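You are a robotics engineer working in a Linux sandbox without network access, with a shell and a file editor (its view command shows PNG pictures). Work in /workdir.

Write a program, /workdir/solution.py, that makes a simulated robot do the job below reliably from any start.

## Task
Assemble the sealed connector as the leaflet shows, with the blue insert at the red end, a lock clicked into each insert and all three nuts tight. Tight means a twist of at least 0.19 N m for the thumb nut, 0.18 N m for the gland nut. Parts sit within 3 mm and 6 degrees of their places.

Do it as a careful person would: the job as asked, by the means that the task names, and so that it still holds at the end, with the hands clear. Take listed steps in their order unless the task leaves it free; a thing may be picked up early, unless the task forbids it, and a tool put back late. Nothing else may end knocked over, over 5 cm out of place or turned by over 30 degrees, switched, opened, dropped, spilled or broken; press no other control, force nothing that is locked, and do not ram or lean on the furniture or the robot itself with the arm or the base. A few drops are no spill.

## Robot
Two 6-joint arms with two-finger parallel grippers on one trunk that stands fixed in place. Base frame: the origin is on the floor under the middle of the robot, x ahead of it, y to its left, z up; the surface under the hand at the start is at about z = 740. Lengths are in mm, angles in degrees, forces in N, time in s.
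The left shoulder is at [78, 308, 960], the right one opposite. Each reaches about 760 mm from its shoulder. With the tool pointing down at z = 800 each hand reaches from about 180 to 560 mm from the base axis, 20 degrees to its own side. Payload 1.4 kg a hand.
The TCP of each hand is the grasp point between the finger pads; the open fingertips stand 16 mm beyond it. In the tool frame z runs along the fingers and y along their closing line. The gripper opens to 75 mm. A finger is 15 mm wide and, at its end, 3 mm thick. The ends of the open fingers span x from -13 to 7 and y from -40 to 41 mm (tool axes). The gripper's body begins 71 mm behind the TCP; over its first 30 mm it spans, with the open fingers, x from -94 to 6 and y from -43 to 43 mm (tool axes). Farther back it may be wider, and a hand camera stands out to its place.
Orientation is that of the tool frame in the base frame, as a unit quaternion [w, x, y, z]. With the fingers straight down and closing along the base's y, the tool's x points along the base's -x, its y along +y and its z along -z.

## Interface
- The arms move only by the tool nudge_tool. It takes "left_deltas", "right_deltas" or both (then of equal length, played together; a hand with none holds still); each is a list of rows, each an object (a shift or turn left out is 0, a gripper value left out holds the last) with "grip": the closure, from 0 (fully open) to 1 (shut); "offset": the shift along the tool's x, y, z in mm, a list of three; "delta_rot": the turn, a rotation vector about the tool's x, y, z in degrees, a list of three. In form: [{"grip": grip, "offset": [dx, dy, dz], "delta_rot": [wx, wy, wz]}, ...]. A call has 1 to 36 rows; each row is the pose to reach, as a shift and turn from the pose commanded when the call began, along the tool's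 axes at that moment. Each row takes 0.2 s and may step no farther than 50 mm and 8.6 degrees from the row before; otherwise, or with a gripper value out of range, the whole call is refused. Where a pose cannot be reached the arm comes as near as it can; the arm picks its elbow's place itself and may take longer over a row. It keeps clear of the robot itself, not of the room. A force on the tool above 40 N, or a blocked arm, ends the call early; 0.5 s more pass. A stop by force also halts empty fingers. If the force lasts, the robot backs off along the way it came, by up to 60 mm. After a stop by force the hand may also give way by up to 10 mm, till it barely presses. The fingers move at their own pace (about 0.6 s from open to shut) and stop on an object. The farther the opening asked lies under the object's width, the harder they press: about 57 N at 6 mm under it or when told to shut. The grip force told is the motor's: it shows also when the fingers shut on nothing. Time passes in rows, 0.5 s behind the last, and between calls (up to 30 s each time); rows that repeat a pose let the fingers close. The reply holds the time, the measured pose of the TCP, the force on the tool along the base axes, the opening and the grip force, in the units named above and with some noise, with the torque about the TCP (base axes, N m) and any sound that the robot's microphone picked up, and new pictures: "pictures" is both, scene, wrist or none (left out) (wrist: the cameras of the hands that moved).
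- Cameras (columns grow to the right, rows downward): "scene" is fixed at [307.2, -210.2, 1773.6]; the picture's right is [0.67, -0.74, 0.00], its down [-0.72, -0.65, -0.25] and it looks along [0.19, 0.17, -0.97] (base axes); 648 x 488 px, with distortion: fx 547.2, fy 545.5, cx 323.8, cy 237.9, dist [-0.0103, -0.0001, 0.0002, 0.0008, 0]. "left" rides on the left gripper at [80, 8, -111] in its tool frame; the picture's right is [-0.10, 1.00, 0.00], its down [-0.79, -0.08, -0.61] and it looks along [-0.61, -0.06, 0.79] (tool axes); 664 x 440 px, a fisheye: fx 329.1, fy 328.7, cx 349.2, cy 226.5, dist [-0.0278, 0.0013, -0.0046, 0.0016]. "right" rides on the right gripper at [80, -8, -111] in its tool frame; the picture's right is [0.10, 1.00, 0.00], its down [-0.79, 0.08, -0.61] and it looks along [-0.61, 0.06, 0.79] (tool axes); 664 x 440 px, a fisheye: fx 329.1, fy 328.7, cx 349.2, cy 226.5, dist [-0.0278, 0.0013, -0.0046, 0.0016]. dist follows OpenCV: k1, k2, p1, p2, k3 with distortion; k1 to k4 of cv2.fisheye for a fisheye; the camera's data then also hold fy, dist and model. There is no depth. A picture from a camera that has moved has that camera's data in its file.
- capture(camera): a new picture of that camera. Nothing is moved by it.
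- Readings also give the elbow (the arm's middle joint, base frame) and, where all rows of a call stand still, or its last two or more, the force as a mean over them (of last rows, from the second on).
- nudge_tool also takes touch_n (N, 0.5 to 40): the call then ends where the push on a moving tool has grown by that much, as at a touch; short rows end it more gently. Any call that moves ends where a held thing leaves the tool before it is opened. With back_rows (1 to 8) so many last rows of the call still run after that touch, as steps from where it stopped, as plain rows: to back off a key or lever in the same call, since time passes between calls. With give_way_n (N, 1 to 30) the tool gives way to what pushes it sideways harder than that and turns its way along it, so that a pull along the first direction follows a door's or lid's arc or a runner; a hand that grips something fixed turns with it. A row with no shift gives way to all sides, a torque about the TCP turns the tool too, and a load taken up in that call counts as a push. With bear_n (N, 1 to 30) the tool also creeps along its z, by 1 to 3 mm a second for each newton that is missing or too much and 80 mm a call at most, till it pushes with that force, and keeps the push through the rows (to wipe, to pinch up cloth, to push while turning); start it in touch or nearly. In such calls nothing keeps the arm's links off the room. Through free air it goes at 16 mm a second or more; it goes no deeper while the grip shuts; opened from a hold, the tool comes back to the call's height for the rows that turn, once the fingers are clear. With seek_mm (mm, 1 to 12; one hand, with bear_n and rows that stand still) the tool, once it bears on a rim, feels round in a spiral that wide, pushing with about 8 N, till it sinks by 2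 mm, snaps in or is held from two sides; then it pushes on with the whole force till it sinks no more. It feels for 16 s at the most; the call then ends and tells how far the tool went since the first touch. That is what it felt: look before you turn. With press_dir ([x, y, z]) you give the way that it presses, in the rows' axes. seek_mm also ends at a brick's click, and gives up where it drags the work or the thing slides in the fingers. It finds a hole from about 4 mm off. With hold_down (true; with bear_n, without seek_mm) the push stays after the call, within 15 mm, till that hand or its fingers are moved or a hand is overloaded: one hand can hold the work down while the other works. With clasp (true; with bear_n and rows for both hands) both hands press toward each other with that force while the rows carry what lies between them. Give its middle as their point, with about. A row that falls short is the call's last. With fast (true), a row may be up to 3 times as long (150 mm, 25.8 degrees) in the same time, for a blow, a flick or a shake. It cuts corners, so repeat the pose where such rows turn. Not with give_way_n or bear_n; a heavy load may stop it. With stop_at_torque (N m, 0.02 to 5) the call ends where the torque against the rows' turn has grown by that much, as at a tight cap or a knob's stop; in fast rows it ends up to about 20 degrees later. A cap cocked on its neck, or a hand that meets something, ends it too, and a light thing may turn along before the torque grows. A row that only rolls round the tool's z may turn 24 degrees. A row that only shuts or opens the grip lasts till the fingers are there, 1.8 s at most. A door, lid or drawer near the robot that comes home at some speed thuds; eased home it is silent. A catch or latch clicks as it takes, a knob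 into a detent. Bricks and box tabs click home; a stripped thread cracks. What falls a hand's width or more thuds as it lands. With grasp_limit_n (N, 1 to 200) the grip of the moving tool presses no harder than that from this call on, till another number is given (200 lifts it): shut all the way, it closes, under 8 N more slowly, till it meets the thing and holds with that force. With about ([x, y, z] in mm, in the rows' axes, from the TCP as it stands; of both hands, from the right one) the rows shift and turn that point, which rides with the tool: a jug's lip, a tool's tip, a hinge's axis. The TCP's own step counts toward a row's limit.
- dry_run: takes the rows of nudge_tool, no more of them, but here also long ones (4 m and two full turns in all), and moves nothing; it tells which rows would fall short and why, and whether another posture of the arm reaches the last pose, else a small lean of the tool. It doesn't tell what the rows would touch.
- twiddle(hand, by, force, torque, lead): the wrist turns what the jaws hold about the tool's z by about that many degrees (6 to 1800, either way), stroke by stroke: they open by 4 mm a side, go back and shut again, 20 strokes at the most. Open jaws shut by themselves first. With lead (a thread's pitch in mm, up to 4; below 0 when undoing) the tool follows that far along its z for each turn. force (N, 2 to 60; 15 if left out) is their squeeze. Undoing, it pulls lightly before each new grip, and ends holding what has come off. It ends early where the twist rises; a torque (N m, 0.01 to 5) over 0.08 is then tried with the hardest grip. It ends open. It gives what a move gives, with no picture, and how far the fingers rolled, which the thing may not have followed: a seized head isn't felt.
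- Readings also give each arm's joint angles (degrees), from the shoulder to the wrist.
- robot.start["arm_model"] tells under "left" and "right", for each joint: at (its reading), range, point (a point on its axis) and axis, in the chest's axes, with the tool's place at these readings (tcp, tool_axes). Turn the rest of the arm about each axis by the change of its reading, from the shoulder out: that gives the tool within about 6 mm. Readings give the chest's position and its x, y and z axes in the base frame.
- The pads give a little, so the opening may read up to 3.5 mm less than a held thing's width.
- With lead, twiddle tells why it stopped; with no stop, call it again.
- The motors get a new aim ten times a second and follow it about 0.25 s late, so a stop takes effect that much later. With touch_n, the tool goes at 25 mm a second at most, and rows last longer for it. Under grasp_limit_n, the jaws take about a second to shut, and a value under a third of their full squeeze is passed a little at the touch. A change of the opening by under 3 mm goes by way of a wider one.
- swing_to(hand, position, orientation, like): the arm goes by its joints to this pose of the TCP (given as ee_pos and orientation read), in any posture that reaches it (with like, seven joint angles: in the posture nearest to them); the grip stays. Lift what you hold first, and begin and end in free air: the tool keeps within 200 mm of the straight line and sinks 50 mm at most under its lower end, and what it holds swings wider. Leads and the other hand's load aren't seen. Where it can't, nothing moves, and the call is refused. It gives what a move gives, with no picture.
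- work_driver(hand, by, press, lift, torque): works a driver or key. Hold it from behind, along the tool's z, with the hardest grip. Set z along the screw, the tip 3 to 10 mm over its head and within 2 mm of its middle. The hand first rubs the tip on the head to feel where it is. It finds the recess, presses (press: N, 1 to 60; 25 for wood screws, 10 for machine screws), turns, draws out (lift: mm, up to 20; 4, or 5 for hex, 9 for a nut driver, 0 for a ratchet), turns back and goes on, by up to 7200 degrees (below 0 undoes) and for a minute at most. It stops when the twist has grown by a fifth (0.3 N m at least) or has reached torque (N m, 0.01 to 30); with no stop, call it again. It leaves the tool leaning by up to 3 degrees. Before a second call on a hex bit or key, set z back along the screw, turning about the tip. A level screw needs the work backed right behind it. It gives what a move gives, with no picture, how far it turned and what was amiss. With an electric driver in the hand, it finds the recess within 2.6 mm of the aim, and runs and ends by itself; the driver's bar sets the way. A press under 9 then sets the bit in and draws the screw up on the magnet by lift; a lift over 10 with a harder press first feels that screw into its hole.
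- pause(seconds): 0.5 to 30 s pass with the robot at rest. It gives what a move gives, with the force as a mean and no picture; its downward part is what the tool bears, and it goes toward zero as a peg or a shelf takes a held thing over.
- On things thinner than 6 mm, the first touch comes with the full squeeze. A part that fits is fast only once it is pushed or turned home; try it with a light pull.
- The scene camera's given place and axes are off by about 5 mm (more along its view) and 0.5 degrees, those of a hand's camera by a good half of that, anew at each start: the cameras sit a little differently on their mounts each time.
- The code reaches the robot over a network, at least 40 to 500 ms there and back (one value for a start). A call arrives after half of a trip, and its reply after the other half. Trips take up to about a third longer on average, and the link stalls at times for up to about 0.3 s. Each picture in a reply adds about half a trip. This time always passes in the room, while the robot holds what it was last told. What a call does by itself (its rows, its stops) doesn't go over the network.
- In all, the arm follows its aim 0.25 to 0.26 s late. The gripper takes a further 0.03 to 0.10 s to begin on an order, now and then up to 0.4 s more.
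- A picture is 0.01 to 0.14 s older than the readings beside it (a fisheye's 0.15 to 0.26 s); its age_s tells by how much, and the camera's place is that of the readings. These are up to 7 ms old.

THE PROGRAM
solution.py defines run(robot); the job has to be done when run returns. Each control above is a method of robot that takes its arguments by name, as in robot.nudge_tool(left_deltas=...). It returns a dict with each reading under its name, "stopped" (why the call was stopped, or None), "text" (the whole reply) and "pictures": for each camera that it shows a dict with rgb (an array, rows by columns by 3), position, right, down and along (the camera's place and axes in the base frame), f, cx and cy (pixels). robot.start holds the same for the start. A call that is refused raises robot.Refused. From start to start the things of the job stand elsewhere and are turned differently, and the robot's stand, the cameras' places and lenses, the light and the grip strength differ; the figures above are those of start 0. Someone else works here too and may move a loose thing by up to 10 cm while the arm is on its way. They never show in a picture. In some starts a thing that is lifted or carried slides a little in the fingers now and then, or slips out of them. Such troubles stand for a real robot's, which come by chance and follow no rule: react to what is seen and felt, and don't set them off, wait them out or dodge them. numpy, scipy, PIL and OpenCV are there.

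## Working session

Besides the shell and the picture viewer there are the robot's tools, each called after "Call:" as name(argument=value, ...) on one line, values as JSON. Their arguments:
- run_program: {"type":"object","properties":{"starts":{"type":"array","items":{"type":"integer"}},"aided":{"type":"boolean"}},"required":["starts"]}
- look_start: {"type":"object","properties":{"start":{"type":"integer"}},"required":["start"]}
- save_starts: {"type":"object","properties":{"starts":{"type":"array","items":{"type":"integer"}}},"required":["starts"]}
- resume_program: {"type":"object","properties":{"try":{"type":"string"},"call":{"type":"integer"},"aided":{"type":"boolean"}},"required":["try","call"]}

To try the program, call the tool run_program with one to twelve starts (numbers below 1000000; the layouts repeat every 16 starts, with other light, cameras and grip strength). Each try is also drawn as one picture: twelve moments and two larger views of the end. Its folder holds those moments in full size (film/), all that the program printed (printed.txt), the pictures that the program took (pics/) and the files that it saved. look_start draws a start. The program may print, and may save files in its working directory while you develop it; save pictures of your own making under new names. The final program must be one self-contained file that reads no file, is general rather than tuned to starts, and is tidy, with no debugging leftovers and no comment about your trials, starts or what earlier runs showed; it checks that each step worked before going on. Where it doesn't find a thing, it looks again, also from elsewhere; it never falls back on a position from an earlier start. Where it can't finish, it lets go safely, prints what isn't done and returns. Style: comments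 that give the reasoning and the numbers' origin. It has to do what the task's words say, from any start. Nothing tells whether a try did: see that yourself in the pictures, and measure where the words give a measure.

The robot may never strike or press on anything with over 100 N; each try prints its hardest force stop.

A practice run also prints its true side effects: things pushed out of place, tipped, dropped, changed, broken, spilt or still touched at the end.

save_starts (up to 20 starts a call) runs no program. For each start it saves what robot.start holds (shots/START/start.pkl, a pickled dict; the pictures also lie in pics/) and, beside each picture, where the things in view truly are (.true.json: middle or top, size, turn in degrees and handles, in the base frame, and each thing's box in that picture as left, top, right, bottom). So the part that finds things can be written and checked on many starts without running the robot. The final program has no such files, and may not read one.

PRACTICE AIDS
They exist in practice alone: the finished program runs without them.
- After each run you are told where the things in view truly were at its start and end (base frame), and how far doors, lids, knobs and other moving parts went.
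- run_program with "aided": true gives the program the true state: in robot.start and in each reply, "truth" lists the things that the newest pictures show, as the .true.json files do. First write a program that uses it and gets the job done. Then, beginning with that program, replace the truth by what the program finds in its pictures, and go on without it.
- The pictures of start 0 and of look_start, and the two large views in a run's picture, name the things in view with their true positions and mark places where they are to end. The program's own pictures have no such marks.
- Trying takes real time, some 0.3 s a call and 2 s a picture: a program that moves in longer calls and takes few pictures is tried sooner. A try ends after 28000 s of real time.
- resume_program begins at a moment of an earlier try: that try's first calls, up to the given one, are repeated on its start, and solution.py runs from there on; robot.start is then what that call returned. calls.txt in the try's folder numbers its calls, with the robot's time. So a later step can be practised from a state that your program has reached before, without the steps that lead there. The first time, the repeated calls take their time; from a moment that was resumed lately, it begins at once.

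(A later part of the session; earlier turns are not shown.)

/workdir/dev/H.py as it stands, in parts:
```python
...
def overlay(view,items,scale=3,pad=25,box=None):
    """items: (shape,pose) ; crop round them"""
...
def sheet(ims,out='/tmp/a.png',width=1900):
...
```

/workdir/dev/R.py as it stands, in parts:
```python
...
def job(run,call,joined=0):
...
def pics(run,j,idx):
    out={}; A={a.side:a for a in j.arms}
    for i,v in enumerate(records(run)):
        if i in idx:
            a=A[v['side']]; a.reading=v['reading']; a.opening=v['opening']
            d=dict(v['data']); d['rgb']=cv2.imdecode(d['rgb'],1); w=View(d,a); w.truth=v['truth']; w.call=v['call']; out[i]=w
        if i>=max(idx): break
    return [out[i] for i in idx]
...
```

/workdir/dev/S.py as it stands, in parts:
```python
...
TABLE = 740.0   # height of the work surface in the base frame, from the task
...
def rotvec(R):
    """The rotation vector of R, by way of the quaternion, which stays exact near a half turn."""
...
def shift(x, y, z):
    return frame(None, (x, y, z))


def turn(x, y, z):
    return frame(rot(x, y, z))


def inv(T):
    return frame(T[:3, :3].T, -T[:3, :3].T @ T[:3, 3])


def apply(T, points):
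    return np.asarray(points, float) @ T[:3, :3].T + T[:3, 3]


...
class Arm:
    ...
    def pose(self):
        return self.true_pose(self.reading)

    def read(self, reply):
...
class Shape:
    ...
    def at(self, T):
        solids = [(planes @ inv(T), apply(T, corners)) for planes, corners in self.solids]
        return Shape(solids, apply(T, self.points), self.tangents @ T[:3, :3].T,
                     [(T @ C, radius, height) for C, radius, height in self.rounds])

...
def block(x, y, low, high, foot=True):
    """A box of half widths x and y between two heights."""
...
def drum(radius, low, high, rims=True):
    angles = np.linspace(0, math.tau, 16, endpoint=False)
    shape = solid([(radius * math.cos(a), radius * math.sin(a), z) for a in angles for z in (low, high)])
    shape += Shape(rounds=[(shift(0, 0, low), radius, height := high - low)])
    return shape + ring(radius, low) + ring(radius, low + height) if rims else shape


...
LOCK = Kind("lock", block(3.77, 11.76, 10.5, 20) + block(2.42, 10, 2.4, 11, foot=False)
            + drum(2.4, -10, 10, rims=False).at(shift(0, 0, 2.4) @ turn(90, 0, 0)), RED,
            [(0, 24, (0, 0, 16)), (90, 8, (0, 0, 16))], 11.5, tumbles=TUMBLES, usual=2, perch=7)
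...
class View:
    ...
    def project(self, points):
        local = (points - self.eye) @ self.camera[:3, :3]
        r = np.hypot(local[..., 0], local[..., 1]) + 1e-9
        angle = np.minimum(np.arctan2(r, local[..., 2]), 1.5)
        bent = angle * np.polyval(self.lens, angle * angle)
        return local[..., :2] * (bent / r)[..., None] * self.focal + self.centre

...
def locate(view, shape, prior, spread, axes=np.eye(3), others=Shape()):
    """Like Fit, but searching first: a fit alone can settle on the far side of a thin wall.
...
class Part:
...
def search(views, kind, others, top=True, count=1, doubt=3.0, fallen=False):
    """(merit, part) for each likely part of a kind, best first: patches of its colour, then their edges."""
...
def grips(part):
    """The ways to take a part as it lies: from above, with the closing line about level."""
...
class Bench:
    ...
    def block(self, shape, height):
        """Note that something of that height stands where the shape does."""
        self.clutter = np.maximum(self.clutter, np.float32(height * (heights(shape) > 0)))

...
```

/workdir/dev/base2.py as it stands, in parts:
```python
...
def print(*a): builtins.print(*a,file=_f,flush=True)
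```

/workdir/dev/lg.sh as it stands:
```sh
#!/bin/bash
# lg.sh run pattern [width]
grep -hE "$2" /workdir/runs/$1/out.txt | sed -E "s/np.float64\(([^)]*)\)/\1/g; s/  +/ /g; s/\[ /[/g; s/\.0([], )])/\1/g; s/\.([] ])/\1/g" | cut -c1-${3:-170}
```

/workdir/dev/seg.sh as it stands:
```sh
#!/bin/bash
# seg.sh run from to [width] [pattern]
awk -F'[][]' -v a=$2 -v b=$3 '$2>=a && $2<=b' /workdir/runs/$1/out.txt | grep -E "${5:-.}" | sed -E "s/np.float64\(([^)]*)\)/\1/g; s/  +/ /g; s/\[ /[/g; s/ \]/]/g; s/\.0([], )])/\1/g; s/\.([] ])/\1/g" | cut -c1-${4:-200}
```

```bash
cd /workdir/dev; ./lg.sh 032_start22 'TASK|SETBACK|FOUND|PICK|HUNT|INSPECT|ENTER|PUSHED|PRESSED|END' 170 | head -60 | grep -v 'FOUND\|TASK fit'
```

```text
[0] TASK find the parts 0
[26] PICK gland nut right cost 2.1 pitch 0 w 34 at [322 -249 740] 0 to [300 -60 740] -15
[43] PICK thumb nut right cost 2.1 pitch 5 w 26 at [401 -233 740] 0 to [300 20 740] 45
[58] PICK shell right cost 4.5 pitch 25 w 56 at [556 -62 740] 0 to [420 -200 740] -135
[74] PICK blue insert right cost 3.1 pitch 30 w 30 at [512 49 740] 0 to [460 -270 740] 0
[90] PICK blue insert right cost 1.5 pitch 10 w 30 at [465 -271 739] 0 to [446 -172 744] 45
[105] ENTER [-1 -1] [1.5, 1.5, 1, 4.9] -8.1 -4.6 -5.1 [-0.4 0.1 0.2]
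[110] PUSHED -1.9 [-0.7 -1.3 15.7] [0, 0]
[113] INSPECT blue insert 0.98 105 [0 -0.1 0.5 -0.1 0.6 -0.2] TRUE [442, -166, 764] yaw 45 tilt 0 foot 746.0
[113] PICK white insert right cost 1.6 pitch 10 w 30 at [356 44 740] 0 to [428 -186 745] 46
[128] ENTER [1 1] [1.8, 0.6, 1.6, 1.9] -14.299999999999999 7.3 5 [-0.4 0.5 0.5]
[131] PUSHED -0.1 [-0.3 0.6 20.2] [0, 0]
[134] INSPECT white insert 1 105 [0 0.1 0.5 -0.2 0.6 0.1] TRUE [424, -191, 764] yaw 46 tilt 0 foot 746.0
[134] PICK green insert left cost 5.5 pitch 25 w 19 at [573 66 740] 0 to [310 -20 740] 0
[151] PICK green insert right cost 1.4 pitch 5 w 30 at [310 -21 743] 1 to [410 -210 745] 46
[169] ENTER [-1 -1] [1.5, 1.4, 0.9, 2.8] -5.5 -5.1 -5.8 [0.1 0.5 -0.4]
[175] PUSHED -1.8 [-0.8 -0.4 19.4] [0, 0]
[178] INSPECT green insert 0.96 106 [0.1 -0 0.5 0.3 0.7 0.1] TRUE [406, -202, 764] yaw -134 tilt 0 foot 746.0
[178] PICK yellow insert right cost 2.6 pitch 5 w 30 at [417 82 740] 0 to [391 -222 745] -135
[195] ENTER [1 1] [1.5, 0.9, 1.5, inf] -8.1 5.1 5.8 [-1.4 0 -0.5]
[200] PUSHED -1 [0.6 3.8 16.8] [0, 0]
[203] INSPECT yellow insert 1 108 [0 0.1 0.9 -0.1 0.5 -0.2] TRUE [390, -226, 764] yaw 46 tilt 0 foot 746.0
[203] PICK lock right cost 2 pitch 5 w 24 at [299 73 741] 0 to [442 -178 771] 46
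[218] ENTER [-1 -1] [1.7, 1.6, 1.2, inf] -6.9 -5 -6 [-0.2 0.1 0.7]
[223] PUSHED -3.2 [-0.3 -0.2 16 ] [0, 1]
[226] INSPECT lock 1 54 [0.1 -0.1 0.4 -0 0.3 -0.1] TRUE [439, -171, 782] yaw 46 tilt 0 foot 772.0
[226] PICK lock left cost 4.1 pitch 10 w 8 at [483 102 740] 0 to [310 -20 740] 30
[242] PICK lock right cost 1.8 pitch 5 w 24 at [310 -20 742] 0 to [425 -191 771] 47
[260] ENTER [-1 -1] [2, 1, 1.4, inf] -6.4 -4.2 -4.2 [0.4 -0.7 -0.5]
[265] PUSHED -2.5 [-0.7 -0.8 15.9] [0, 2]
[268] INSPECT lock 0.95 56 [0.1 -0.1 0.5 -0 0.3 -0 ] TRUE [422, -188, 782] yaw 48 tilt 0 foot 772.0
[268] PICK lock left cost 3.1 pitch 10 w 24 at [456 235 741] 0 to [300 -20 740] -90
[285] PICK lock right cost 1.4 pitch 10 w 24 at [300 -21 743] 0 to [409 -209 771] -133
[303] ENTER [-1 -1] [1.2, 1.4, 1.3, 2.1] -6.699999999999999 -4.1 -5.4 [0.3 0.1 1 ]
[307] PUSHED -1.1 [0.2 -1.3 17.4] [0, 3]
[310] INSPECT lock 0.92 73 [-0 -0.1 0.9 0.1 0.4 0 ] TRUE [406, -201, 782] yaw 47 tilt 0 foot 772.0
[310] PICK lock left cost 33.2 pitch 10 w 24 at [486 153 747] 0 to [300 -20 740] -90
[327] PICK lock right cost 1.3 pitch 5 w 24 at [298 -20 742] 0 to [392 -222 771] -134
[345] ENTER [-1 -1] [1.8, 0.6, 1.7, 1.8] -2.4000000000000004 -8 -5.6 [-1 -0.3 7.8]
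[353] ENTER [-1 -1] [1.7, 0.8, 1.9, 1.5] -2.4000000000000004 -4.8 -5.6 [-1.4 -1.2 10.3]
[356] SETBACK fit the lock the shell is not where it was 
```

```bash
cd /workdir/dev; cat > st1.py <<'E'
import re,glob,collections
import numpy as np
rows=[]
for f in sorted(glob.glob('/workdir/runs/03[12]_start*/out.txt')):
    cur=None;first=False
    for l in open(f):
        l=re.sub(r'np.float64\(([^)]*)\)',r'\1',l)
        m=re.match(r'\[(\d+)\] PICK (\w+ ?\w*?) (left|right)',l)
        if m: cur=dict(f=f.split('/')[3],call=m[1],kind=m[2],hand=[],enter=[],pushed=[]); rows.append(cur)
        if cur is None: continue
        m=re.match(r'\[\d+\] HAND (\S+) (\S+) (\d+) \[(.*?)\] \[(.*?)\]',l)
        if m: cur['hand'].append((float(m[1]),float(m[2]),np.array(m[4].split(),float),np.array(m[5].split(),float)))
        m=re.match(r'\[\d+\] ENTER \[.*?\] \[.*?\] (\S+)',l)
        if m: cur['enter'].append(round(float(m[1]),1))
        m=re.match(r'\[\d+\] PUSHED (\S+)',l)
        if m: cur['pushed'].append(float(m[1]))
for r in rows:
    if r['enter'] and (len(r['enter'])>1 or r['hand'][0][1]-r['hand'][0][0]>0.095):
        h=r['hand']
        print(r['f'],r['call'],r['kind'],h[0][0],h[0][1],h[0][2],h[0][3],'sum3',sum(x[2] for x in h[:3]).round(1),sum(x[3] for x in h[:3]).round(1),r['enter'],r['pushed'])
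for k in ('lock','insert'):
    R=[r for r in rows if k in r['kind'] and r['enter']]
    print(k,len(R),collections.Counter(len(r['enter']) for r in R))
    z=np.array([sum(x[2] for x in r['hand'][:3])[2] for r in R if r['pushed']]); p=np.array([r['pushed'][0] for r in R if r['pushed']])
    print(' z',z.mean().round(2),z.std().round(2),'pushed',p.mean().round(2),p.std().round(2),'slope',np.polyfit(z,p,1).round(2), np.percentile(p,[0,5,50,95,100]))
E
python st1.py
```

```text
031_start1 248 lock 0.63 0.8 [-1.4  0.   3.2] [ 0.1  2.9 -0.1] sum3 [-1.1  0.3  3.1] [ 0.2  3.6 -0.2] [-3.4, -6.1] [-5.1]
031_start1 361 lock 0.75 0.79 [-1.3 -0.1 -0.9] [-0.   1.2  0. ] sum3 [-0.9 -0.3 -1.4] [0.  2.1 0.1] [-0.6, -0.5, 0.1, 0.5] []
031_start1 442 lock 0.37 0.77 [-6.1 -0.  -3.8] [ 0.  8. -0.] sum3 [-6.1 -0.2 -3.7] [0.  8.1 0. ] [0.4, 1.3, 1.5, -0.1] []
031_start3 252 lock 0.82 0.8 [-1.6 -0.1 -0.4] [-0.1 -0.2  0.1] sum3 [-2.  -0.1  0.2] [-0.3  0.3  0.5] [-0.4, -7.6] [-2.0]
031_start6 530 yellow insert 0.93 0.94 [ 0.3  0.1 -0. ] [-0.4 -0.   0.4] sum3 [ 1.1 -0.1 -1.3] [-0.2 -0.2  0.5] [-0.7, -9.0] [-1.1]
031_start6 587 lock 0.79 0.82 [-0.2  0.2  0.5] [-0.1  1.1  0.1] sum3 [-1.7  0.3  3.2] [-0.3  3.4  0.1] [0.5, -7.1] [-1.9]
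032_start16 233 lock 0.7 0.83 [-1.5  0.1  2.8] [0.  2.6 0. ] sum3 [-1.3  0.1  2.5] [0. 2. 0.] [-5.5] [-2.8]
032_start16 394 lock 0.72 0.9 [-2.8 -0.   3.1] [-0.   2.4  0. ] sum3 [-3.1  0.   3.7] [0.  1.3 0.1] [-5.8] [-4.2]
032_start17 244 lock 0.65 0.81 [-2.9  0.1  2.9] [ 0.1  2.6 -0.1] sum3 [-2.5 -0.1  2.6] [-0.1  4.5  0.2] [-4.4] [-4.0]
032_start17 329 lock 0.72 0.82 [-0.7 -0.1  0.5] [0.  0.8 0. ] sum3 [-0.3 -0.4  0.4] [-0.1  3.1  0.1] [-6.9] [-2.1]
032_start17 382 lock 0.66 0.78 [-2.9 -0.2  3.4] [ 0.1  3.  -0.1] sum3 [-2.8  0.1  3.6] [ 0.2  3.  -0.3] [-2.7, -3.1, -2.4, -3.2, -2.8, -6.6] [-3.9]
032_start20 222 green insert 0.92 0.93 [ 0.4 -0.3  0.5] [ 0.1 -0.5  0.3] sum3 [ 0.4 -0.3  0.7] [ 0.1 -0.1  0.1] [1.3, -2.1, -6.6] [-0.4]
032_start22 327 lock 0.74 0.85 [-1.8 -0.1  3.5] [-0.1  2.2  0.1] sum3 [-1.8 -0.1  3.5] [-0.1  2.8  0.1] [-2.4, -2.4] []
032_start27 167 lock 0.73 0.83 [-2.6  0.1  1.4] [ 0.   2.8 -0. ] sum3 [-2.   0.1  1. ] [-0.1  3.7  0.1] [-7.4, -8.5, -2.8, -6.4] [-3.5, -3.7, -4.4]
032_start27 261 lock 0.8 0.8 [-0.9 -0.1 -0.1] [ 0.   0.2 -0. ] sum3 [-1.  -0.1  0.2] [0.2 0.6 0. ] [2.8, 3.2, 4.8, 4.6, 5.3, 5.7] []
032_start27 330 lock 0.59 0.83 [-1.9 -0.   2.9] [ 0.1  3.6 -0.1] sum3 [-2.1  0.   3.4] [0.1 2.  0. ] [3.1, 4.6, 5.5, 4.2, 5.0, 3.7] []
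032_start27 398 lock 0.79 0.75 [-0.2 -0.1  0.1] [-0.  -1.   0.1] sum3 [-0.8 -0.1  0.7] [0.  0.5 0.2] [6.7, -0.7, 6.3, 3.9, 5.7, 4.5] []
032_start27 467 lock 0.6 0.83 [-1.8 -0.1  3.2] [ 0.3  3.6 -0.4] sum3 [-1.4 -0.2  2.9] [ 0.4  4.7 -0.5] [6.8, 5.9, 3.2, 5.5, 4.2, 5.3] []
032_start27 535 lock 0.63 0.81 [-0.9  0.1  2.1] [0.  3.3 0.1] sum3 [-0.6  0.1  2.2] [0.  3.9 0.1] [5.4, 5.6, 4.3, 5.7, 5.0, 4.9] []
032_start27 602 lock 0.59 0.79 [-1.6  0.1  2.8] [-0.   3.5  0.1] sum3 [-1.7  0.1  3.3] [-0.1  4.1  0.2] [4.4, 5.4, 4.5, 5.9, 4.5, 5.4] []
032_start28 281 lock 0.7 0.8 [-1.3  0.   2.3] [ 0.1  3.5 -0.1] sum3 [-0.6 -0.2  1.6] [ 0.2  4.9 -0.4] [-2.2, -2.1, -1.9, -1.5, -5.6, 4.5] [-3.8]
032_start28 356 lock 0.82 0.81 [ 0.2 -0.   0.1] [-0.1 -0.8  0.1] sum3 [ 0.7  0.  -0.6] [-0.2  2.5  0.2] [-6.8, -6.4, -4.9] [-8.0, -15.3, -3.3]
032_start28 455 lock 0.78 0.81 [-0.8 -0.1 -0.2] [ 0.1 -1.1 -0.1] sum3 [-0.5 -0.1 -0.1] [ 0.2 -1.3 -0.2] [-4.9, -6.8, -4.0, -6.0, -6.4, -7.7] [-4.9, -8.3, -8.6, -7.1, -4.3, -10.6]
032_start28 564 lock 0.73 0.77 [-0.5  0.1 -0.1] [-0.1 -1.   0.1] sum3 [-0.1  0.2 -0.3] [-0.1 -1.   0.2] [-5.2, -7.0, -5.2, -7.6] [-6.2, -5.3, -8.2, -9.0]
032_start28 669 lock 0.67 0.76 [-1.2 -0.1 -0.4] [-0.   0.6  0.1] sum3 [-0.6  0.  -1. ] [-0.1 -0.7  0.2] [-6.8, -7.5, -5.4] [-9.6, -8.3, -1.7]
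032_start28 789 lock 0.79 0.61 [-1.1 -0.1 -0.3] [ 0.1 -1.4 -0.1] sum3 [-1.  -0.4 -0.5] [ 0.2 -1.4 -0.3] [-6.0, -5.4, -6.1, -5.4, -6.7, -7.1] [-6.0, -5.9, -5.0, -5.7, -5.1, -5.2]
032_start30 302 lock 0.69 0.82 [-1.3 -0.   2.1] [0.  3.5 0.1] sum3 [-0.4  0.1  1. ] [ 0.   5.1 -0.1] [-2.4, -6.0] [-1.6]
lock 70 Counter({1: 49, 6: 10, 2: 5, 4: 4, 3: 2})
 z 0.73 1.16 pushed -2.67 1.83 slope [-0.19 -2.54] [-9.6 -6.  -2.3 -0.2  0.9]
insert 64 Counter({1: 62, 2: 1, 3: 1})
 z -0.3 0.91 pushed -1.32 1.31 slope [-0.08 -1.35] [-3.1   -2.785 -1.6   -0.115  6.5  ]
```

```bash
cd /workdir/dev; export OMP_NUM_THREADS=1; cat > w1.py <<'E'
from R import *
import re
def firstwatch(run,call):
    L=open(f'/workdir/runs/{run}/out.txt').read().split('\n')
    i=[k for k,l in enumerate(L) if l.startswith(f'[{call}] PICK')][0]
    m=re.search(r'pitch (\d+) w (\d+)',L[i])
    k=[k for k in range(i,len(L)) if ' HAND ' in L[k]][0]
    v=[int(l.split()[-1]) for l in L[i:k] if ' view ' in l][-1]
    return int(m[1]),int(m[2]),v,L[k]
if __name__=='__main__':
  ims=[]
  for run,call in (('032_start28',281),('032_start17',382),('032_start22',327),('032_start22',242)):
    pitch,w,v,l=firstwatch(run,call); print(l)
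    j=job(run,call); view=pics(run,j,[v])[0]
    G=[g for g in grips(Part(LOCK,shift(400,0,TABLE))) if g.pitch==pitch and g.width==w]
    res=[]
    for g in G:
        guess=view.hand@inv(g.pose); axes=view.hand[:3,:3]
        still=locate(view,LOCK.shape,guess,[1.2,.7,1.2,.7,1.2,.7],axes); slid=locate(view,LOCK.shape,guess,[3,1,3,1,6,1],axes)
        res.append((still.score,slid.score,still,slid,guess))
    r=max(res,key=lambda r:r[0]); print([(round(a[0],2),round(a[1],2)) for a in res])
    c=view.project(apply(r[4],LOCK.middle)).astype(int); box=(c[0]-40,c[1]-30,c[0]+40,c[1]+30)
    ims+=[overlay(view,[],6,box=box),overlay(view,[(LOCK.shape,r[2].pose)],6,box=box),overlay(view,[(LOCK.shape,r[3].pose)],6,box=box)]
  sheet(ims,width=1460)
E
python w1.py
```

```text
[290] HAND 0.7 0.8 60 [-1.3  0.   2.3] [ 0.1  3.5 -0.1] 23.1
[(0.26, 0.75), (0.7, 0.75), (0.28, 0.76), (0.7, 0.75)]
[391] HAND 0.66 0.78 61 [-2.9 -0.2  3.4] [ 0.1  3.  -0.1] 22.9
[(0.6, 0.77), (0.72, 0.79), (0.6, 0.77), (0.72, 0.75)]
[337] HAND 0.74 0.85 59 [-1.8 -0.1  3.5] [-0.1  2.2  0.1] 22.7
[(0.64, 0.85), (0.79, 0.85), (0.65, 0.85), (0.79, 0.85)]
[252] HAND 0.71 0.79 59 [-0.7 -0.  -0. ] [-0.   0.6  0. ] 22.9
[(0.58, 0.78), (0.71, 0.79), (0.58, 0.78), (0.71, 0.79)]
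```

View /tmp/a.png

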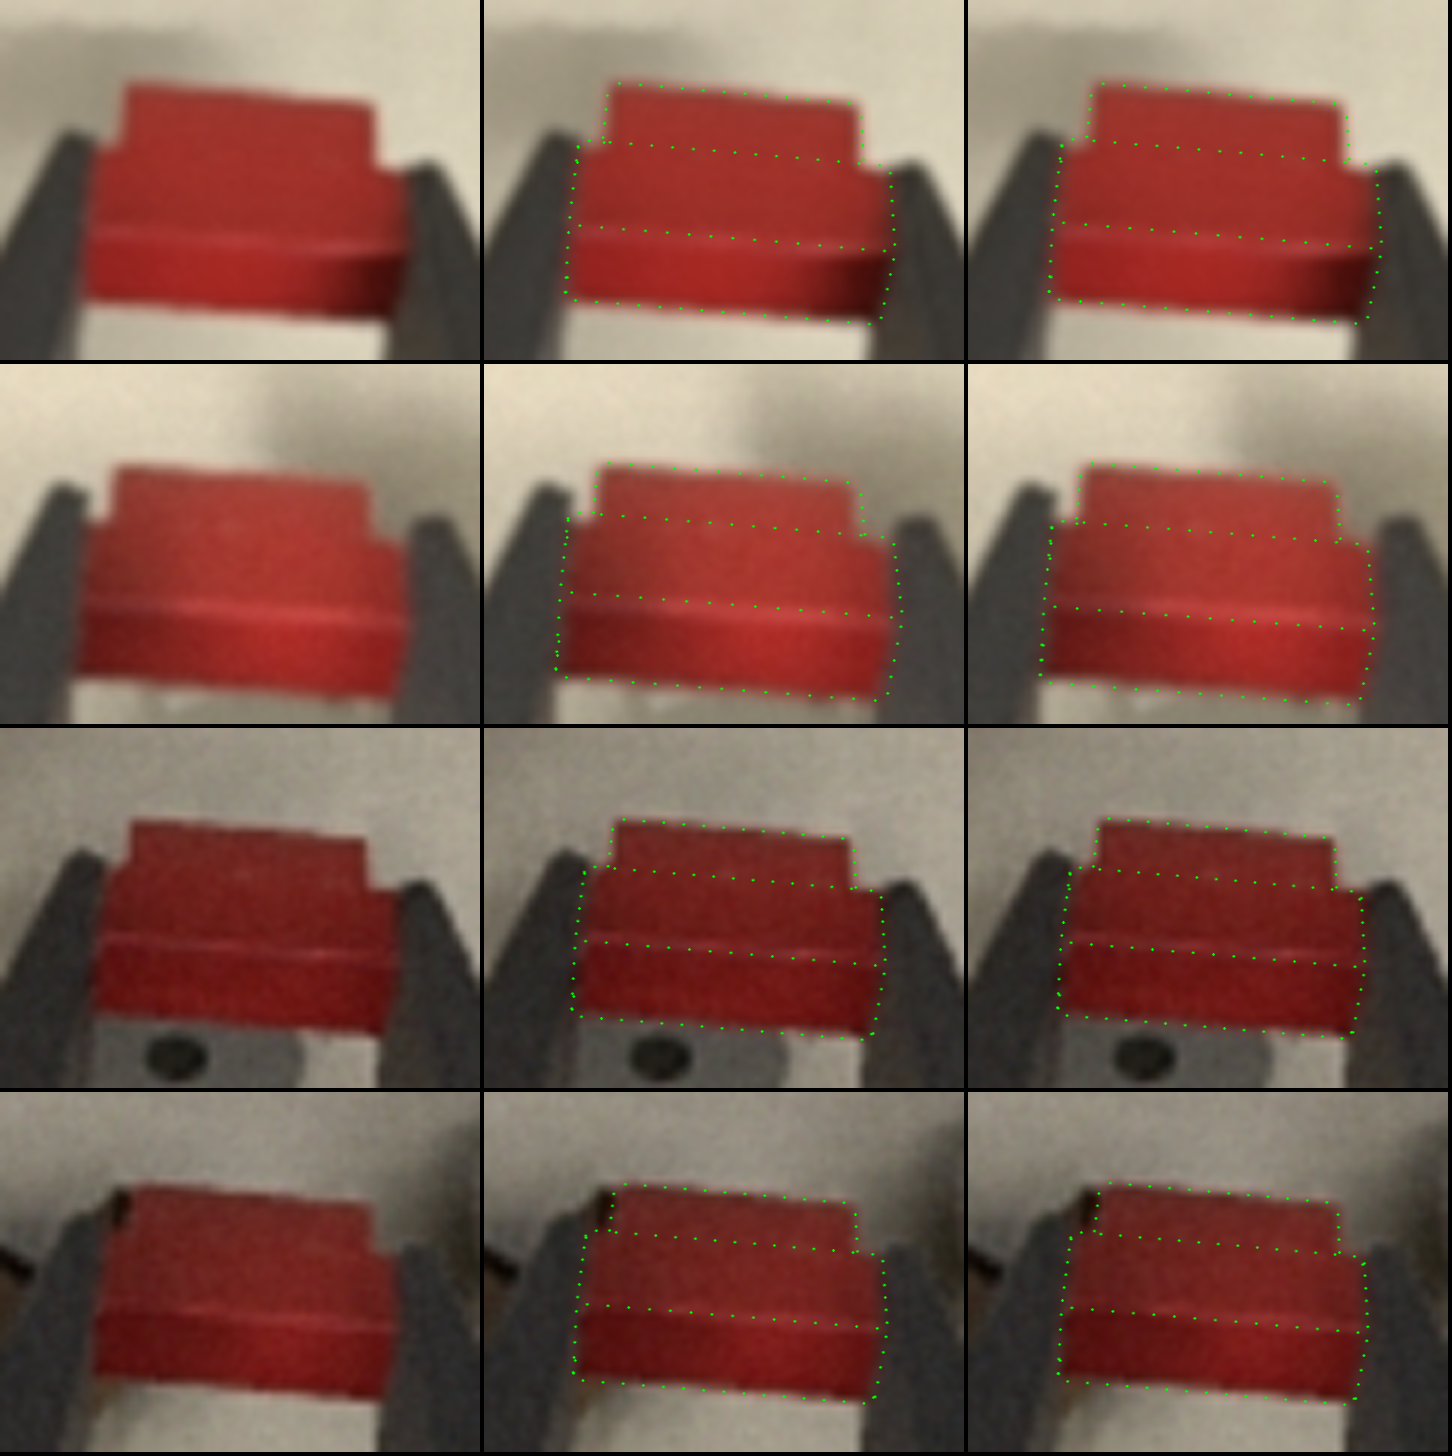

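```bash
cd /workdir/dev; export OMP_NUM_THREADS=1; cat > w2.py <<'E'
from w1 import *
data=[]
for run in [f'032_start{s}' for s in (16,17,22,25,26,27,28,30,31)]:
    L=open(f'/workdir/runs/{run}/out.txt').read().split('\n')
    calls=[int(l[1:l.index(']')]) for l in L if 'PICK lock' in l and ' w 24 ' in l and '] 0 to' in l][:6]
    todo=[]
    for c in calls:
        try: todo.append((c,*firstwatch(run,c)))
        except Exception as e: pass
    j=job(run,calls[0]); V=pics(run,j,[t[3] for t in todo])
    for t,view in zip(todo,V):
        G=[g for g in grips(Part(LOCK,shift(400,0,TABLE))) if g.pitch==t[1] and g.width==24]
        sc=[(locate(view,LOCK.shape,view.hand@inv(g.pose),[1.2,.7,1.2,.7,1.2,.7],view.hand[:3,:3]).score,i) for i,g in enumerate(G[:2])]
        if sc and max(sc)[0]>.55: data.append((run,view,view.hand@inv(G[max(sc)[1]].pose)))
print(len(data))
def make(b=10,h=11.76,t=3.77,lo=10.5):
    return block(t,h,lo,20)+block(2.42,b,2.4,11,foot=False)+drum(2.4,-b,b,rims=False).at(shift(0,0,2.4)@turn(90,0,0))
for kw in (dict(),dict(b=9.85),dict(b=9.7),dict(b=9.55),dict(b=9.7,t=3.6),dict(b=9.7,t=3.9)):
    sh=make(**kw); out=[]
    for run,view,guess in data:
        ax=view.hand[:3,:3]
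        a=locate(view,sh,guess,[1.2,.7,1.2,.7,1.2,.7],ax); f=locate(view,sh,guess,[3,1,3,1,6,1],ax)
        d=(apply(f.pose,f.pivot)-apply(guess,f.pivot))@ax
        out.append([a.score,f.score,d@[-.6,0,.8],d@[.8,0,.6],(rotvec(f.pose@inv(guess))@ax)[1]])
    out=np.array(out); print(kw,out.mean(0).round(2),out.std(0).round(2),(out[:,1]-out[:,0]>.1).sum())
E
time python w2.py
```

```text
45
{} [ 0.76  0.82  1.75 -0.2   2.15] [0.08 0.05 1.32 1.13 2.41] 8
{'b': 9.85} [ 0.77  0.81  1.07 -0.27  1.94] [0.08 0.06 1.15 1.12 2.39] 7
{'b': 9.7} [ 0.77  0.8   0.58 -0.33  1.68] [0.08 0.06 1.24 1.11 2.53] 5
{'b': 9.55} [ 0.75  0.78  0.33 -0.35  1.43] [0.07 0.05 1.55 1.11 2.76] 7
{'b': 9.7, 't': 3.6} [ 0.81  0.83 -0.07 -0.39  1.62] [0.06 0.04 1.13 1.08 2.11] 3
{'b': 9.7, 't': 3.9} [ 0.77  0.76  0.68 -0.44  1.84] [0.05 0.06 1.31 1.46 2.99] 1
real	0m40.208s
user	0m38.809s
sys	0m1.011s
```

```bash
cd /workdir/dev; export OMP_NUM_THREADS=1; python - <<'E'
s=open('w2.py').read()
s=s[:s.index('def make')]+'''
def make(b=9.7,h=11.76,t=3.6,lo=10.5,top=20,r=2.4):
    return block(t,h,lo,top)+block(r,b,r,lo+.5,foot=False)+drum(r,-b,b,rims=False).at(shift(0,0,r)@turn(90,0,0))
for kw in (dict(),dict(t=3.5),dict(t=3.4),dict(top=19.7),dict(top=20.3),dict(lo=10.1),dict(lo=10.9),dict(h=11.5),dict(h=12),dict(r=2.6),dict(r=2.2)):
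    sh=make(**kw); out=[]
    for run,view,guess in data:
        ax=view.hand[:3,:3]
        a=locate(view,sh,guess,[1.2,.7,1.2,.7,1.2,.7],ax); f=locate(view,sh,guess,[3,1,3,1,6,1],ax)
        d=(apply(f.pose,f.pivot)-apply(guess,f.pivot))@ax
        out.append([a.score,f.score,d@[-.6,0,.8],d@[.8,0,.6],(rotvec(f.pose@inv(guess))@ax)[1]])
    out=np.array(out); print(kw,out.mean(0).round(2),out.std(0).round(2),(out[:,1]-out[:,0]>.1).sum())
'''
open('w3.py','w').write(s)
E
time python w3.py
```

```text
45
{} [ 0.81  0.83 -0.07 -0.39  1.62] [0.07 0.04 1.13 1.08 2.11] 3
{'t': 3.5} [ 0.81  0.84 -0.7  -0.46  1.26] [0.07 0.04 1.16 1.06 2.11] 2
{'t': 3.4} [ 0.8   0.83 -1.19 -0.55  0.81] [0.09 0.04 1.05 1.02 1.99] 5
{'top': 19.7} [ 0.8   0.83 -0.73 -0.51  1.92] [0.06 0.05 1.25 1.06 2.34] 2
{'top': 20.3} [ 0.81  0.82  0.42 -0.29  1.03] [0.06 0.04 1.04 1.1  2.08] 2
{'lo': 10.1} [ 0.8   0.82  0.06 -0.38  1.7 ] [0.06 0.04 1.12 1.08 2.11] 2
{'lo': 10.9} [ 0.8   0.82 -0.34 -0.41  1.48] [0.07 0.05 1.11 1.07 2.14] 3
{'h': 11.5} [ 0.81  0.83 -0.3  -0.42  1.43] [0.07 0.05 1.21 1.07 2.17] 3
{'h': 12} [ 0.81  0.83 -0.07 -0.39  1.61] [0.07 0.04 1.1  1.08 2.12] 3
{'r': 2.6} [ 0.81  0.83  0.01 -0.44  1.29] [0.07 0.04 1.14 1.08 2.21] 3
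{'r': 2.2} [ 0.81  0.83 -0.4  -0.37  1.76] [0.06 0.05 1.09 1.07 2.12] 2
real	0m53.803s
user	0m53.593s
sys	0m0.959s
```

```bash
cd /workdir/dev; ./seg.sh 032_start22 352 362 190 | grep -v 'view '; echo; ./lg.sh 032_start20 'SETBACK|END' 150 | head -30;  echo; ./lg.sh 032_start25 'SETBACK|END' 150 | head
```

```text
[352] r 7 at [388.1 -218.1 808] err [1.1 -3.4 2.7 -1.2 -0.6 0.1] F [-0.6 -1.9 7.3] w 22.7 
[353] r 3 at [388.5 -218 808] err [0.1 -0.6 3.1 -0.3 -0.1 -0] F [-1.4 -1.2 10.3] w 22.7 
[353] ENTER [-1 -1] [1.7, 0.8, 1.9, 1.5] -2.4000000000000004 -4.8 -5.6 [-1.4 -1.2 10.3]
[354] r 6 at [387.9 -218 824.8] err [-0.7 -0.7 -1.6 -0.2 0.1 -0.1] F [-0.3 0.8 -1] w 22.7 
[355] r 5 at [385.9 -225 825.3] err [-0.4 0.2 0.9 0.3 0.2 0.3] F [2.4 0 -1.2] w 22.7 
[355] HAND 0.83 0.82 60 [-0.2 -0.3 0.3] [-0 -1.1 0.1] 22.7
[355] SHELL 0.57 683 [-9.9 7 -2.9 0.8 -0.4 -0.2] [415 -190] -134
[356] r 7 at [397.7 -220.9 813] err [0.1 0.5 -0.1 -0.1 -0.1 -0.1] F [0.4 0.3 0.4] w 22.7 
[356] HAND 0.79 0.82 59 [0.4 0.1 -0.3] [-0 0.4 -0] 22.7
[356] SHELL 0.49 590 [0.2 -0.3 -0.4 -0.1 -0.4 0.1] [426 -187] -134
[356] SHELL 0.5 589 [0.2 -0.3 -0.4 -0.1 -0.5 0.1] [426 -187] -134
[356] SETBACK fit the lock the shell is not where it was 
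[357] r 12 at [431.8 -179 874] err [0.8 0.3 -0.1 0.3 -0 0.3] F [-1.3 -0.7 0.1] w 22.7 
[357] CONFIRM shell 0.74 [15 -2.5 2.5 -0.4 0.3 0.2] TRUE [414, -193, 780] yaw -133 tilt 0 foot 740.0
[358] r 8 at [446 -270.9 809.4] err [-1.9 0.1 -1.3 -0.3 0.5 -0.3] F [1.1 -0.2 -0.8] w 22.7 
[358] HAND 0.81 0.83 59 [-0.4 0.1 0.3] [0 0.2 0] 22.7
[359] r 2 at [448 -271 795.8] err [0.5 0.3 2.9 -0.3 -0.3 0.1] F [0.3 0 0.2] w 22.7 
[360] r 3 at [447.1 -271.9 780.7] err [-0.4 -0.6 -0.2 0.2 0 -0.1] F [-1.6 0.4 0.2] w 22.7 
[361] r 2 at [448.4 -272.1 776.3] err [0.9 -0.8 0.4 0.4 -0.1 -0.1] F [-0.5 0.1 0.2] w 22.7 
[362] r 6 at [448.6 -271 767.6] err [1.1 0.4 -0.3 0.3 0 -0.1] F [-0.3 -0.3 0] w 22.7 

[156] SETBACK fit the white insert row 1 steps farther than a row can; nothing moved Traceback (most recent call last):
[198] SETBACK fit the green insert the left arm was stopped on its way 
[441] SETBACK fit the lock the fingers did not close on the lock 
[573] SETBACK fit the thumb nut the right arm was stopped on its way 
[756] SETBACK fit the thumb nut the place for the thumb nut is not free 
[782] SETBACK fit the thumb nut the place for the thumb nut is not free 
[789] SETBACK fit the thumb nut the place for the thumb nut is not free 
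[818] SETBACK fit the thumb nut the place for the thumb nut is not free 
[843] SETBACK fit the thumb nut the place for the thumb nut is not free 
[850] SETBACK fit the thumb nut the place for the thumb nut is not free 
[858] SETBACK fit the thumb nut the place for the thumb nut is not free 
[902] SETBACK tighten the thumb nut the fingers did not close on the thumb nut 
[911] SETBACK tighten the thumb nut the fingers did not close on the thumb nut 
[920] SETBACK tighten the thumb nut the fingers did not close on the thumb nut 
[929] SETBACK tighten the thumb nut the fingers did not close on the thumb nut 
[938] SETBACK tighten the thumb nut the fingers did not close on the thumb nut 
[947] SETBACK tighten the thumb nut the fingers did not close on the thumb nut 
[956] SETBACK tighten the thumb nut the fingers did not close on the thumb nut 
[965] SETBACK tighten the thumb nut the fingers did not close on the thumb nut 
[967] END ['tighten the thumb nut', 'fit the gland nut', 'tighten the gland nut']

[84] SETBACK fit the blue insert the fingers did not close on the blue insert 
[743] SETBACK tighten the thumb nut the shell is not where it was 
[1034] END []
```

```bash
cd /workdir/dev; ./seg.sh 032_start20 150 156 200 | grep -v 'view '; grep -A22 'row 1 steps' ../runs/032_start20/out.txt | grep -E 'File|^    ' | grep -v '\^\^' | cut -c1-130 | sed -n 3,12p; ./seg.sh 032_start20 195 199 260 | grep -v 'view '; echo;  ./seg.sh 032_start20 434 441 200 | grep -v 'view '; echo; ./seg.sh 032_start20 569 574 260 | grep -v 'view '; echo; ./seg.sh 032_start20 888 902 200 | grep -v 'view '
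```

```text
[150] r 1 at [393.1 -236.4 829.2] err [-0.4 1.2 3.5 0 -0.2 0] F [0.7 0.1 0.5] w 29.2 
[151] r 2 at [393.5 -237.4 821.1] err [-0 0.2 -0.6 0 0.1 0] F [0.2 0 -0.5] w 29.2 
[151] HAND 0.87 0.89 116 [0.2 -0 -0.7] [-0.2 -1.2 0] 29.2
[151] SHELL 0.91 378 [-0.6 -0.3 -1.9 0.2 0.1 -0.1] [392 -245] 179
[152] r 6 at [398.9 -235.9 817.5] err [3.9 1.1 7.1 -0.4 -1 0.2] F [-7.3 3.3 22.7] w 29.2 
[152] HAND 0.91 0.91 116 [0.2 -0.1 -0.4] [-0 -0.1 0] 29.2
[152] SHELL 0.88 385 [0.5 0.5 -1.1 0.3 -0.2 -0.1] [392 -244] 178
[153] r 5 at [397 -237.9 812.1] err [1.9 -0.7 4 -0.6 -0.7 -0.1] F [-11.3 3.6 35.5] w 29.2 
[154] r 12 at [399.6 -237.7 817.3] err [13.3 -9.6 17.2 -0.9 -1.6 0] F [-6.2 1 18.2] w 29.2 stops so far: 1, the hardest at 43 N | stopped in row 3 (right hand): the force on the tool passed its limit 
[155] r 6 at [400.6 -237.1 818.2] err [4 -8.5 20.7 -4 -17.6 4.1] F [-4.1 2.8 18] w 29.2 stops so far: 2, the hardest at 43 N | stopped in row 3 (right hand): the force on the tool passed its limit at 
[156] SETBACK fit the white insert row 1 steps farther than a row can; nothing moved Traceback (most recent call last):
  File "solution.py", line 1717, in fit
    self.plug(seat, LOCK_ENTRY if kind is LOCK else INSERT_ENTRY)
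  File "solution.py", line 1844, in plug
    arm.follow([tool(side, (7 + 2 * k, 9 - 2 * k), k - dip - 2, -0.1, k)
                for k in (0.8, 0.6, 0.4, 0.2, 0, -0.15, -0.15)])
  File "solution.py", line 244, in follow
    return self.send(poses, opening, look, **options)
  File "solution.py", line 231, in send
    self.read(self.robot.nudge_tool(**{self.side + "_deltas": rows}, **options))
  File "solution.py", line 2038, in f
[195] l 1 at [600.6 206.5 779.4] err [0.5 0.2 -0.1 -0.4 0.1 0] F [-2.4 0.3 0] w 18 stops so far: 2, the hardest at 43 N
[196] l 2 at [600.6 206.5 779.4] err [0 0 0 0 0 0] F [-1.4 0.1 0] w 18 stops so far: 2, the hardest at 43 N
[197] l 4 at [600 206.6 806.1] err [-0.6 0.1 -3.3 0.2 0.4 -0.1] F [-0.4 0.1 -0.7] w 18 stops so far: 2, the hardest at 43 N
[197] HAND 0.87 0.92 110 [0.6 -0.1 -0.4] [0.2 -0.2 -0.1] 18.0
[198] l 18 at [559.5 150.6 869.2] err [259.5 129.1 7.3 1.6 0.7 78.9] F [-1 -0.2 -0.6] w 0 stops so far: 2, the hardest at 43 N | stopped in row 8 (left hand): the held thing left the tool; the commanded pose is now the measured one
[198] SETBACK fit the green insert the left arm was stopped on its way 
[199] l 16 at [340.1 -166.8 886.4] err [-0.8 1.4 -1 0.2 0.1 -0] F [-0 -0.5 -0.2] w 0 stops so far: 2, the hardest at 43 N
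[199] CONFIRM shell 0.86 [2.2 1.7 5.8 0.5 -0.4 0.1] TRUE [392, -242, 780] yaw 179 tilt 0 foot 740.0

[434] r 4 at [374.3 -241.7 830.4] err [-0.6 -0.4 -1.4 0 0.1 -0] F [-0.3 -0.5 -1.1] w 37.7 stops so far: 2, the hardest at 43 N
[434] SHELL 0.79 834 [-0.1 3.3 -0.7 -0 1 -0.4] [391 -240] -180
[434] INSPECT lock 0.93 56 [0.1 -0.1 0.5 0 0.3 -0] TRUE [377, -242, 782] yaw 0 tilt 0 foot 772.0
[434] TASK fit the lock 0
[434] PICK lock left cost 39 pitch 45 w 24 at [532 238 744] 90 to [390 -20 740] -120
[435] r 11 at [271.1 -429.7 985.5] err [1.1 0.3 0.5 -0.3 0.3 0.2] F [0.1 -0.2 -0.1] w 37.7 stops so far: 2, the hardest at 43 N
[436] l 16 at [509.3 247 803] err [-1.9 1.5 0.6 0.3 0.1 0.1] F [1.1 0.2 0.3] w 37.7 stops so far: 2, the hardest at 43 N
[436] CONFIRM lock 0.86 [4 -1.2 1.5 0.4 0.2 0.3] TRUE [523, 243, 744] yaw -17 tilt 90 foot 740.0
[437] l 2 at [510.5 247.1 776.3] err [0.3 -0.2 -1 -0 0.3 0.4] F [-0.4 0.4 1.2] w 37.7 stops so far: 2, the hardest at 43 N
[438] l 2 at [518.3 246.1 767] err [8 -1.2 7.8 -0.4 -2.4 -0.3] F [-0.2 -1 3.9] w 37.7 stops so far: 2, the hardest at 43 N
[439] l 7 at [523.6 242.4 765.2] err [13.3 -5 12 -1.5 -4 -0.5] F [0.9 -0.5 8.3] w 37.7 stops so far: 2, the hardest at 43 N
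[440] l 1 at [523.6 242.4 765.2] err [0 0 0 0 0 0] F [0.2 -0.1 8.7] w 37.7 stops so far: 2, the hardest at 43 N
[441] l 2 at [506.1 246.1 788.6] err [-17.5 3.7 -21.6 1.4 6.3 0.7] F [-0.5 0.7 -1.6] w 37.7 stops so far: 2, the hardest at 43 N
[441] SETBACK fit the lock the fingers did not close on the lock 

[569] r 3 at [370.7 -129.6 758.3] err [-0.2 -0.3 -0.3 0.2 -0.1 -0.2] F [0.3 1 0.3] w 39.8 stops so far: 2, the hardest at 43 N
[570] r 1 at [370.6 -129.5 758.4] err [-0.1 0.1 0.1 0 -0 -0] F [-0.1 0 0.2] w 24.1 stops so far: 2, the hardest at 43 N
[571] r 2 at [370.6 -129.5 758.4] err [0 0 0 0 0 0] F [0 0.2 0] w 24.1 stops so far: 2, the hardest at 43 N
[572] r 4 at [370.4 -129.3 786.9] err [-0.2 0.2 -1.5 -0 0.1 0] F [-0.9 -1.3 -0.2] w 24.1 stops so far: 2, the hardest at 43 N
[572] HAND 0.89 0.9 55 [-0.3 -0.2 0.1] [0.1 0.7 -0] 24.1
[573] r 12 at [453.5 -245.2 860.6] err [0.2 -0.9 2.8 -0.2 -0.1 -0.2] F [2.6 0.6 -0.5] w 0 heard: thud | stops so far: 2, the hardest at 43 N | stopped in row 12 (right hand): the held thing left the tool; the commanded pose is now the measured one
[573] SETBACK fit the thumb nut the right arm was stopped on its way 
[574] r 8 at [403.8 -234 867.2] err [-0.6 -1 1.1 0.1 0.2 0.2] F [0.4 1 0.9] w 0 stops so far: 2, the hardest at 43 N
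[574] CONFIRM shell 0.85 [3.1 -1 1.9 -0.1 0 0.5] TRUE [390, -241, 780] yaw 179 tilt 0 foot 740.0

[888] r 3 at [328.8 -243.8 841.5] err [-0.2 0.1 0.1 -0.1 0.1 -0.1] F [-0.9 0.3 0.6] w 24.5 stops so far: 2, the hardest at 43 N
[888] DOWN 81.5 [0.3 -0.1 81.6] [-0.9 0.3 0.6]
[889] r 3 at [329.2 -244.2 838.6] err [0.2 -0.3 0.3 -0.1 0.1 -0.3] F [-1.2 -0.2 -0.5] w 24.5 stops so far: 2, the hardest at 43 N
[889] DOWN 78.5 [-0.2 0.3 78.8] [-1.2 -0.2 -0.5]
[890] r 3 at [329.3 -243.5 835.1] err [0.4 0.4 -0.3 0 0.1 -0.1] F [-0.2 -0.6 0.4] w 24.5 stops so far: 2, the hardest at 43 N
[890] DOWN 75.5 [-0.3 -0.5 75.3] [-0.2 -0.6 0.4]
[891] r 3 at [329.3 -243.7 832.3] err [0.3 0.2 -0.1 0 0.1 -0.1] F [0.2 1.3 -0.5] w 24.5 stops so far: 2, the hardest at 43 N
[891] DOWN 72.5 [-0.3 -0.3 72.4] [0.2 1.3 -0.5]
[892] r 3 at [329.2 -243.4 830.1] err [0.3 0.5 0.3 0 0.1 -0.1] F [0.6 1.2 0.7] w 24.5 stops so far: 2, the hardest at 43 N
[892] DOWN 70 [-0.2 -0.6 70.3] [0.6 1.2 0.7]
[893] r 2 at [329.1 -243.4 830.1] err [-0.1 -0 -0 -0 0.1 0] F [0.9 0.4 0] w 24.5 stops so far: 2, the hardest at 43 N
[894] r 1 at [329.1 -243.4 830.1] err [-0 -0 -0 0 0 -0.1] F [0.1 0.2 0.4] w 39.4 stops so far: 2, the hardest at 43 N
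[895] r 4 at [329.1 -243.1 863.5] err [-0 0.2 -1.6 -0 -0 0.1] F [0.8 -0.2 -0.3] w 39.4 stops so far: 2, the hardest at 43 N
[895] SHELL 0.72 568 [0.4 -0.3 0.2 -0.1 0 0.3] [392 -246] 178
[895] INSPECT thumb nut 0.9 81 [0.2 -0.4 -3.7 0.3 -0.1 0] TRUE [327, -242, 814] yaw 97 tilt 180 foot 807.0
[895] TASK tighten the thumb nut 0
[896] r 11 at [328.4 -243.4 848.2] err [0.2 0.3 1.8 -0.1 -0.1 0.1] F [0.1 0.3 0] w 39.4 stops so far: 2, the hardest at 43 N
[896] SHELL 0.69 481 [-0 1.6 -0.3 0.5 -0.1 -0.5] [391 -245] 178
[897] r 11 at [328.8 -243.6 845.7] err [0.4 0.4 -0.5 0.3 0.1 -0.4] F [-0.5 -0.7 0] w 39.4 stops so far: 2, the hardest at 43 N
[897] SHELL 0.72 613 [0.1 -2.3 0 -0.6 -0 0.5] [391 -247] 178
[898] r 11 at [327.2 -244.2 845.4] err [-1.1 -1 -0.8 -0.2 0.2 0] F [-1 0.4 0.5] w 39.4 stops so far: 2, the hardest at 43 N
[898] SHELL 0.7 516 [0.3 -0.3 -0.4 -0 -0.1 -0] [391 -245] 179
[899] r 2 at [329.6 -242.4 832.8] err [1.5 0.5 1 -0.2 -0.1 0.3] F [0.5 -0.7 0.2] w 39.4 stops so far: 2, the hardest at 43 N
[900] r 1 at [327.9 -242.9 831.6] err [-0.2 0 -0.2 0.1 0.2 -0] F [-0.3 -0.7 0.4] w 39.4 stops so far: 2, the hardest at 43 N
[901] r 1 at [328.3 -243 831.6] err [0.2 -0.1 -0.2 0.1 0.2 -0] F [-0.2 0.1 0.5] w 11.9 stops so far: 2, the hardest at 43 N
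[902] r 1 at [328.1 -242.4 831.6] err [-0.2 0.6 0 0 0 0.1] F [0.5 -0.1 -0.1] w 39.8 stops so far: 2, the hardest at 43 N
[902] SETBACK tighten the thumb nut the fingers did not close on the thumb nut 
```

```bash
cd /workdir/dev; ./seg.sh 032_start20 574 885 170 'PICK|CONFIRM (th|gl)|HUNT|PUT|SETBACK' | head -60; ./seg.sh 032_start20 125 151 170 'PICK|CONFIRM|HAND|SHELL'
```

```text
[577] HUNT thumb nut [(0.41, 785, -2, 751, 90), (0.33, 721, -0, 749, 90), (0.32, 696, -156, 739, 0)]
[579] HUNT thumb nut [(0.41, 785, -2, 751, 90), (0.33, 721, -0, 749, 90), (0.32, 696, -156, 739, 0)]
[594] HUNT thumb nut [(0.81, 443, -113, 752, 180), (0.58, 696, -150, 758, 90), (0.52, 706, 237, 754, 90)]
[594] PICK thumb nut right cost 1.6 pitch 10 w 26 at [300 -29 741] 0 to [451 -243 809] 135
[595] CONFIRM thumb nut 0.79 [-0.9 1.2 -0.5 0.1 -0.1 -0] TRUE [301, -33, 747] yaw -51 tilt 0 foot 740.0
[741] PICK thumb nut right cost 42.1 pitch 135 w 26 at [443 -113 752] 180 to [403 -46 753] -150
[743] CONFIRM thumb nut 0.84 [-3.9 2.4 0.8 -0.3 0.3 -0] TRUE [445, -112, 747] yaw -71 tilt 180 foot 740.0
[756] SETBACK fit the thumb nut the place for the thumb nut is not free 
[765] PUT [-2.5 -1.4 3.2 0.5 -0.9 0.2] [-1.7 -0.5 6.2]
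[768] CONFIRM thumb nut 0.95 [-2.2 -1.6 1.6 -0.1 0.2 -0] 
[768] PICK thumb nut right cost 44 pitch 135 w 26 at [446 -120 752] 180 to [443 -86 753] -150
[769] CONFIRM thumb nut 0.92 [0.1 -0.7 0.2 -0 0.1 0] 
[782] SETBACK fit the thumb nut the place for the thumb nut is not free 
[789] SETBACK fit the thumb nut the place for the thumb nut is not free 
[800] PUT [-5.7 -3.4 4.2 0.6 -1.1 -0.1] [-2.3 -1.1 7.5]
[803] CONFIRM thumb nut 0.84 [-1.7 -0.5 2.4 -0.2 0.2 0] 
[803] PICK thumb nut left cost 48.1 pitch 135 w 26 at [438 -137 752] 180 to [385 -5 753] 135
[806] CONFIRM thumb nut 0.86 [4.9 -1 -4.9 0.1 0.2 0] 
[818] SETBACK fit the thumb nut the place for the thumb nut is not free 
[827] PUT [-2.4 -2.3 1.7 0.9 -1 0.4] [0.3 2 7.4]
[830] CONFIRM thumb nut 0.88 [-0.2 -0.1 -0 0 0.4 -0] TRUE [301, 6, 747] yaw -150 tilt 180 foot 740.0
[830] PICK thumb nut left cost 52.1 pitch 135 w 26 at [300 6 754] 180 to [288 73 753] 165
[831] CONFIRM thumb nut 0.93 [0.5 0.8 0.2 0.1 0.1 0] TRUE [301, 6, 747] yaw -150 tilt 180 foot 740.0
[843] SETBACK fit the thumb nut the place for the thumb nut is not free 
[850] SETBACK fit the thumb nut the place for the thumb nut is not free 
[858] SETBACK fit the thumb nut the place for the thumb nut is not free 
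[865] PUT [-0.5 -1.7 -1.7 0.7 -0.2 -0.2] [-1.6 2.2 5.1]
[868] CONFIRM thumb nut 0.78 [-0.1 0.5 -3.5 0 0.2 -0] 
[868] PICK thumb nut right cost 71.6 pitch 135 w 26 at [339 -121 757] 180 to [385 -115 753] -135
[872] CONFIRM thumb nut 0.84 [-14.7 10.8 1.4 0.2 0.1 0] TRUE [373, -176, 747] yaw 159 tilt 180 foot 740.0
[872] PICK thumb nut right cost 74.4 pitch 140 w 26 at [349 -135 756] 180 to [385 -115 753] -135
[873] CONFIRM thumb nut 0.06 [-0.6 -1.5 0.1 -0 -0.1 0] TRUE [377, -182, 747] yaw 159 tilt 180 foot 740.0
[877] HUNT thumb nut [(0.89, 375, -182, 738, 0)]
[877] PICK thumb nut right cost 1.3 pitch 5 w 26 at [375 -182 738] 0 to [327 -244 813] -32
[878] CONFIRM thumb nut 0.77 [2.9 -1 -2.8 -0 0.1 -0] TRUE [377, -182, 747] yaw 159 tilt 180 foot 740.0
[141] PICK white insert right cost 1.4 pitch 10 w 30 at [311 11 743] 1 to [404 -245 744] -1
[142] CONFIRM white insert 0.91 [2.3 1.3 -0.9 -0.2 -0.4 0.7] TRUE [312, 11, 758] yaw -90 tilt 0 foot 740.0
[148] HAND 0.88 0.91 116 [-0.4 -0.4 0.5] [0.5 0.8 -0] 29.2
[151] HAND 0.87 0.89 116 [0.2 -0 -0.7] [-0.2 -1.2 0] 29.2
[151] SHELL 0.91 378 [-0.6 -0.3 -1.9 0.2 0.1 -0.1] [392 -245] 179
```

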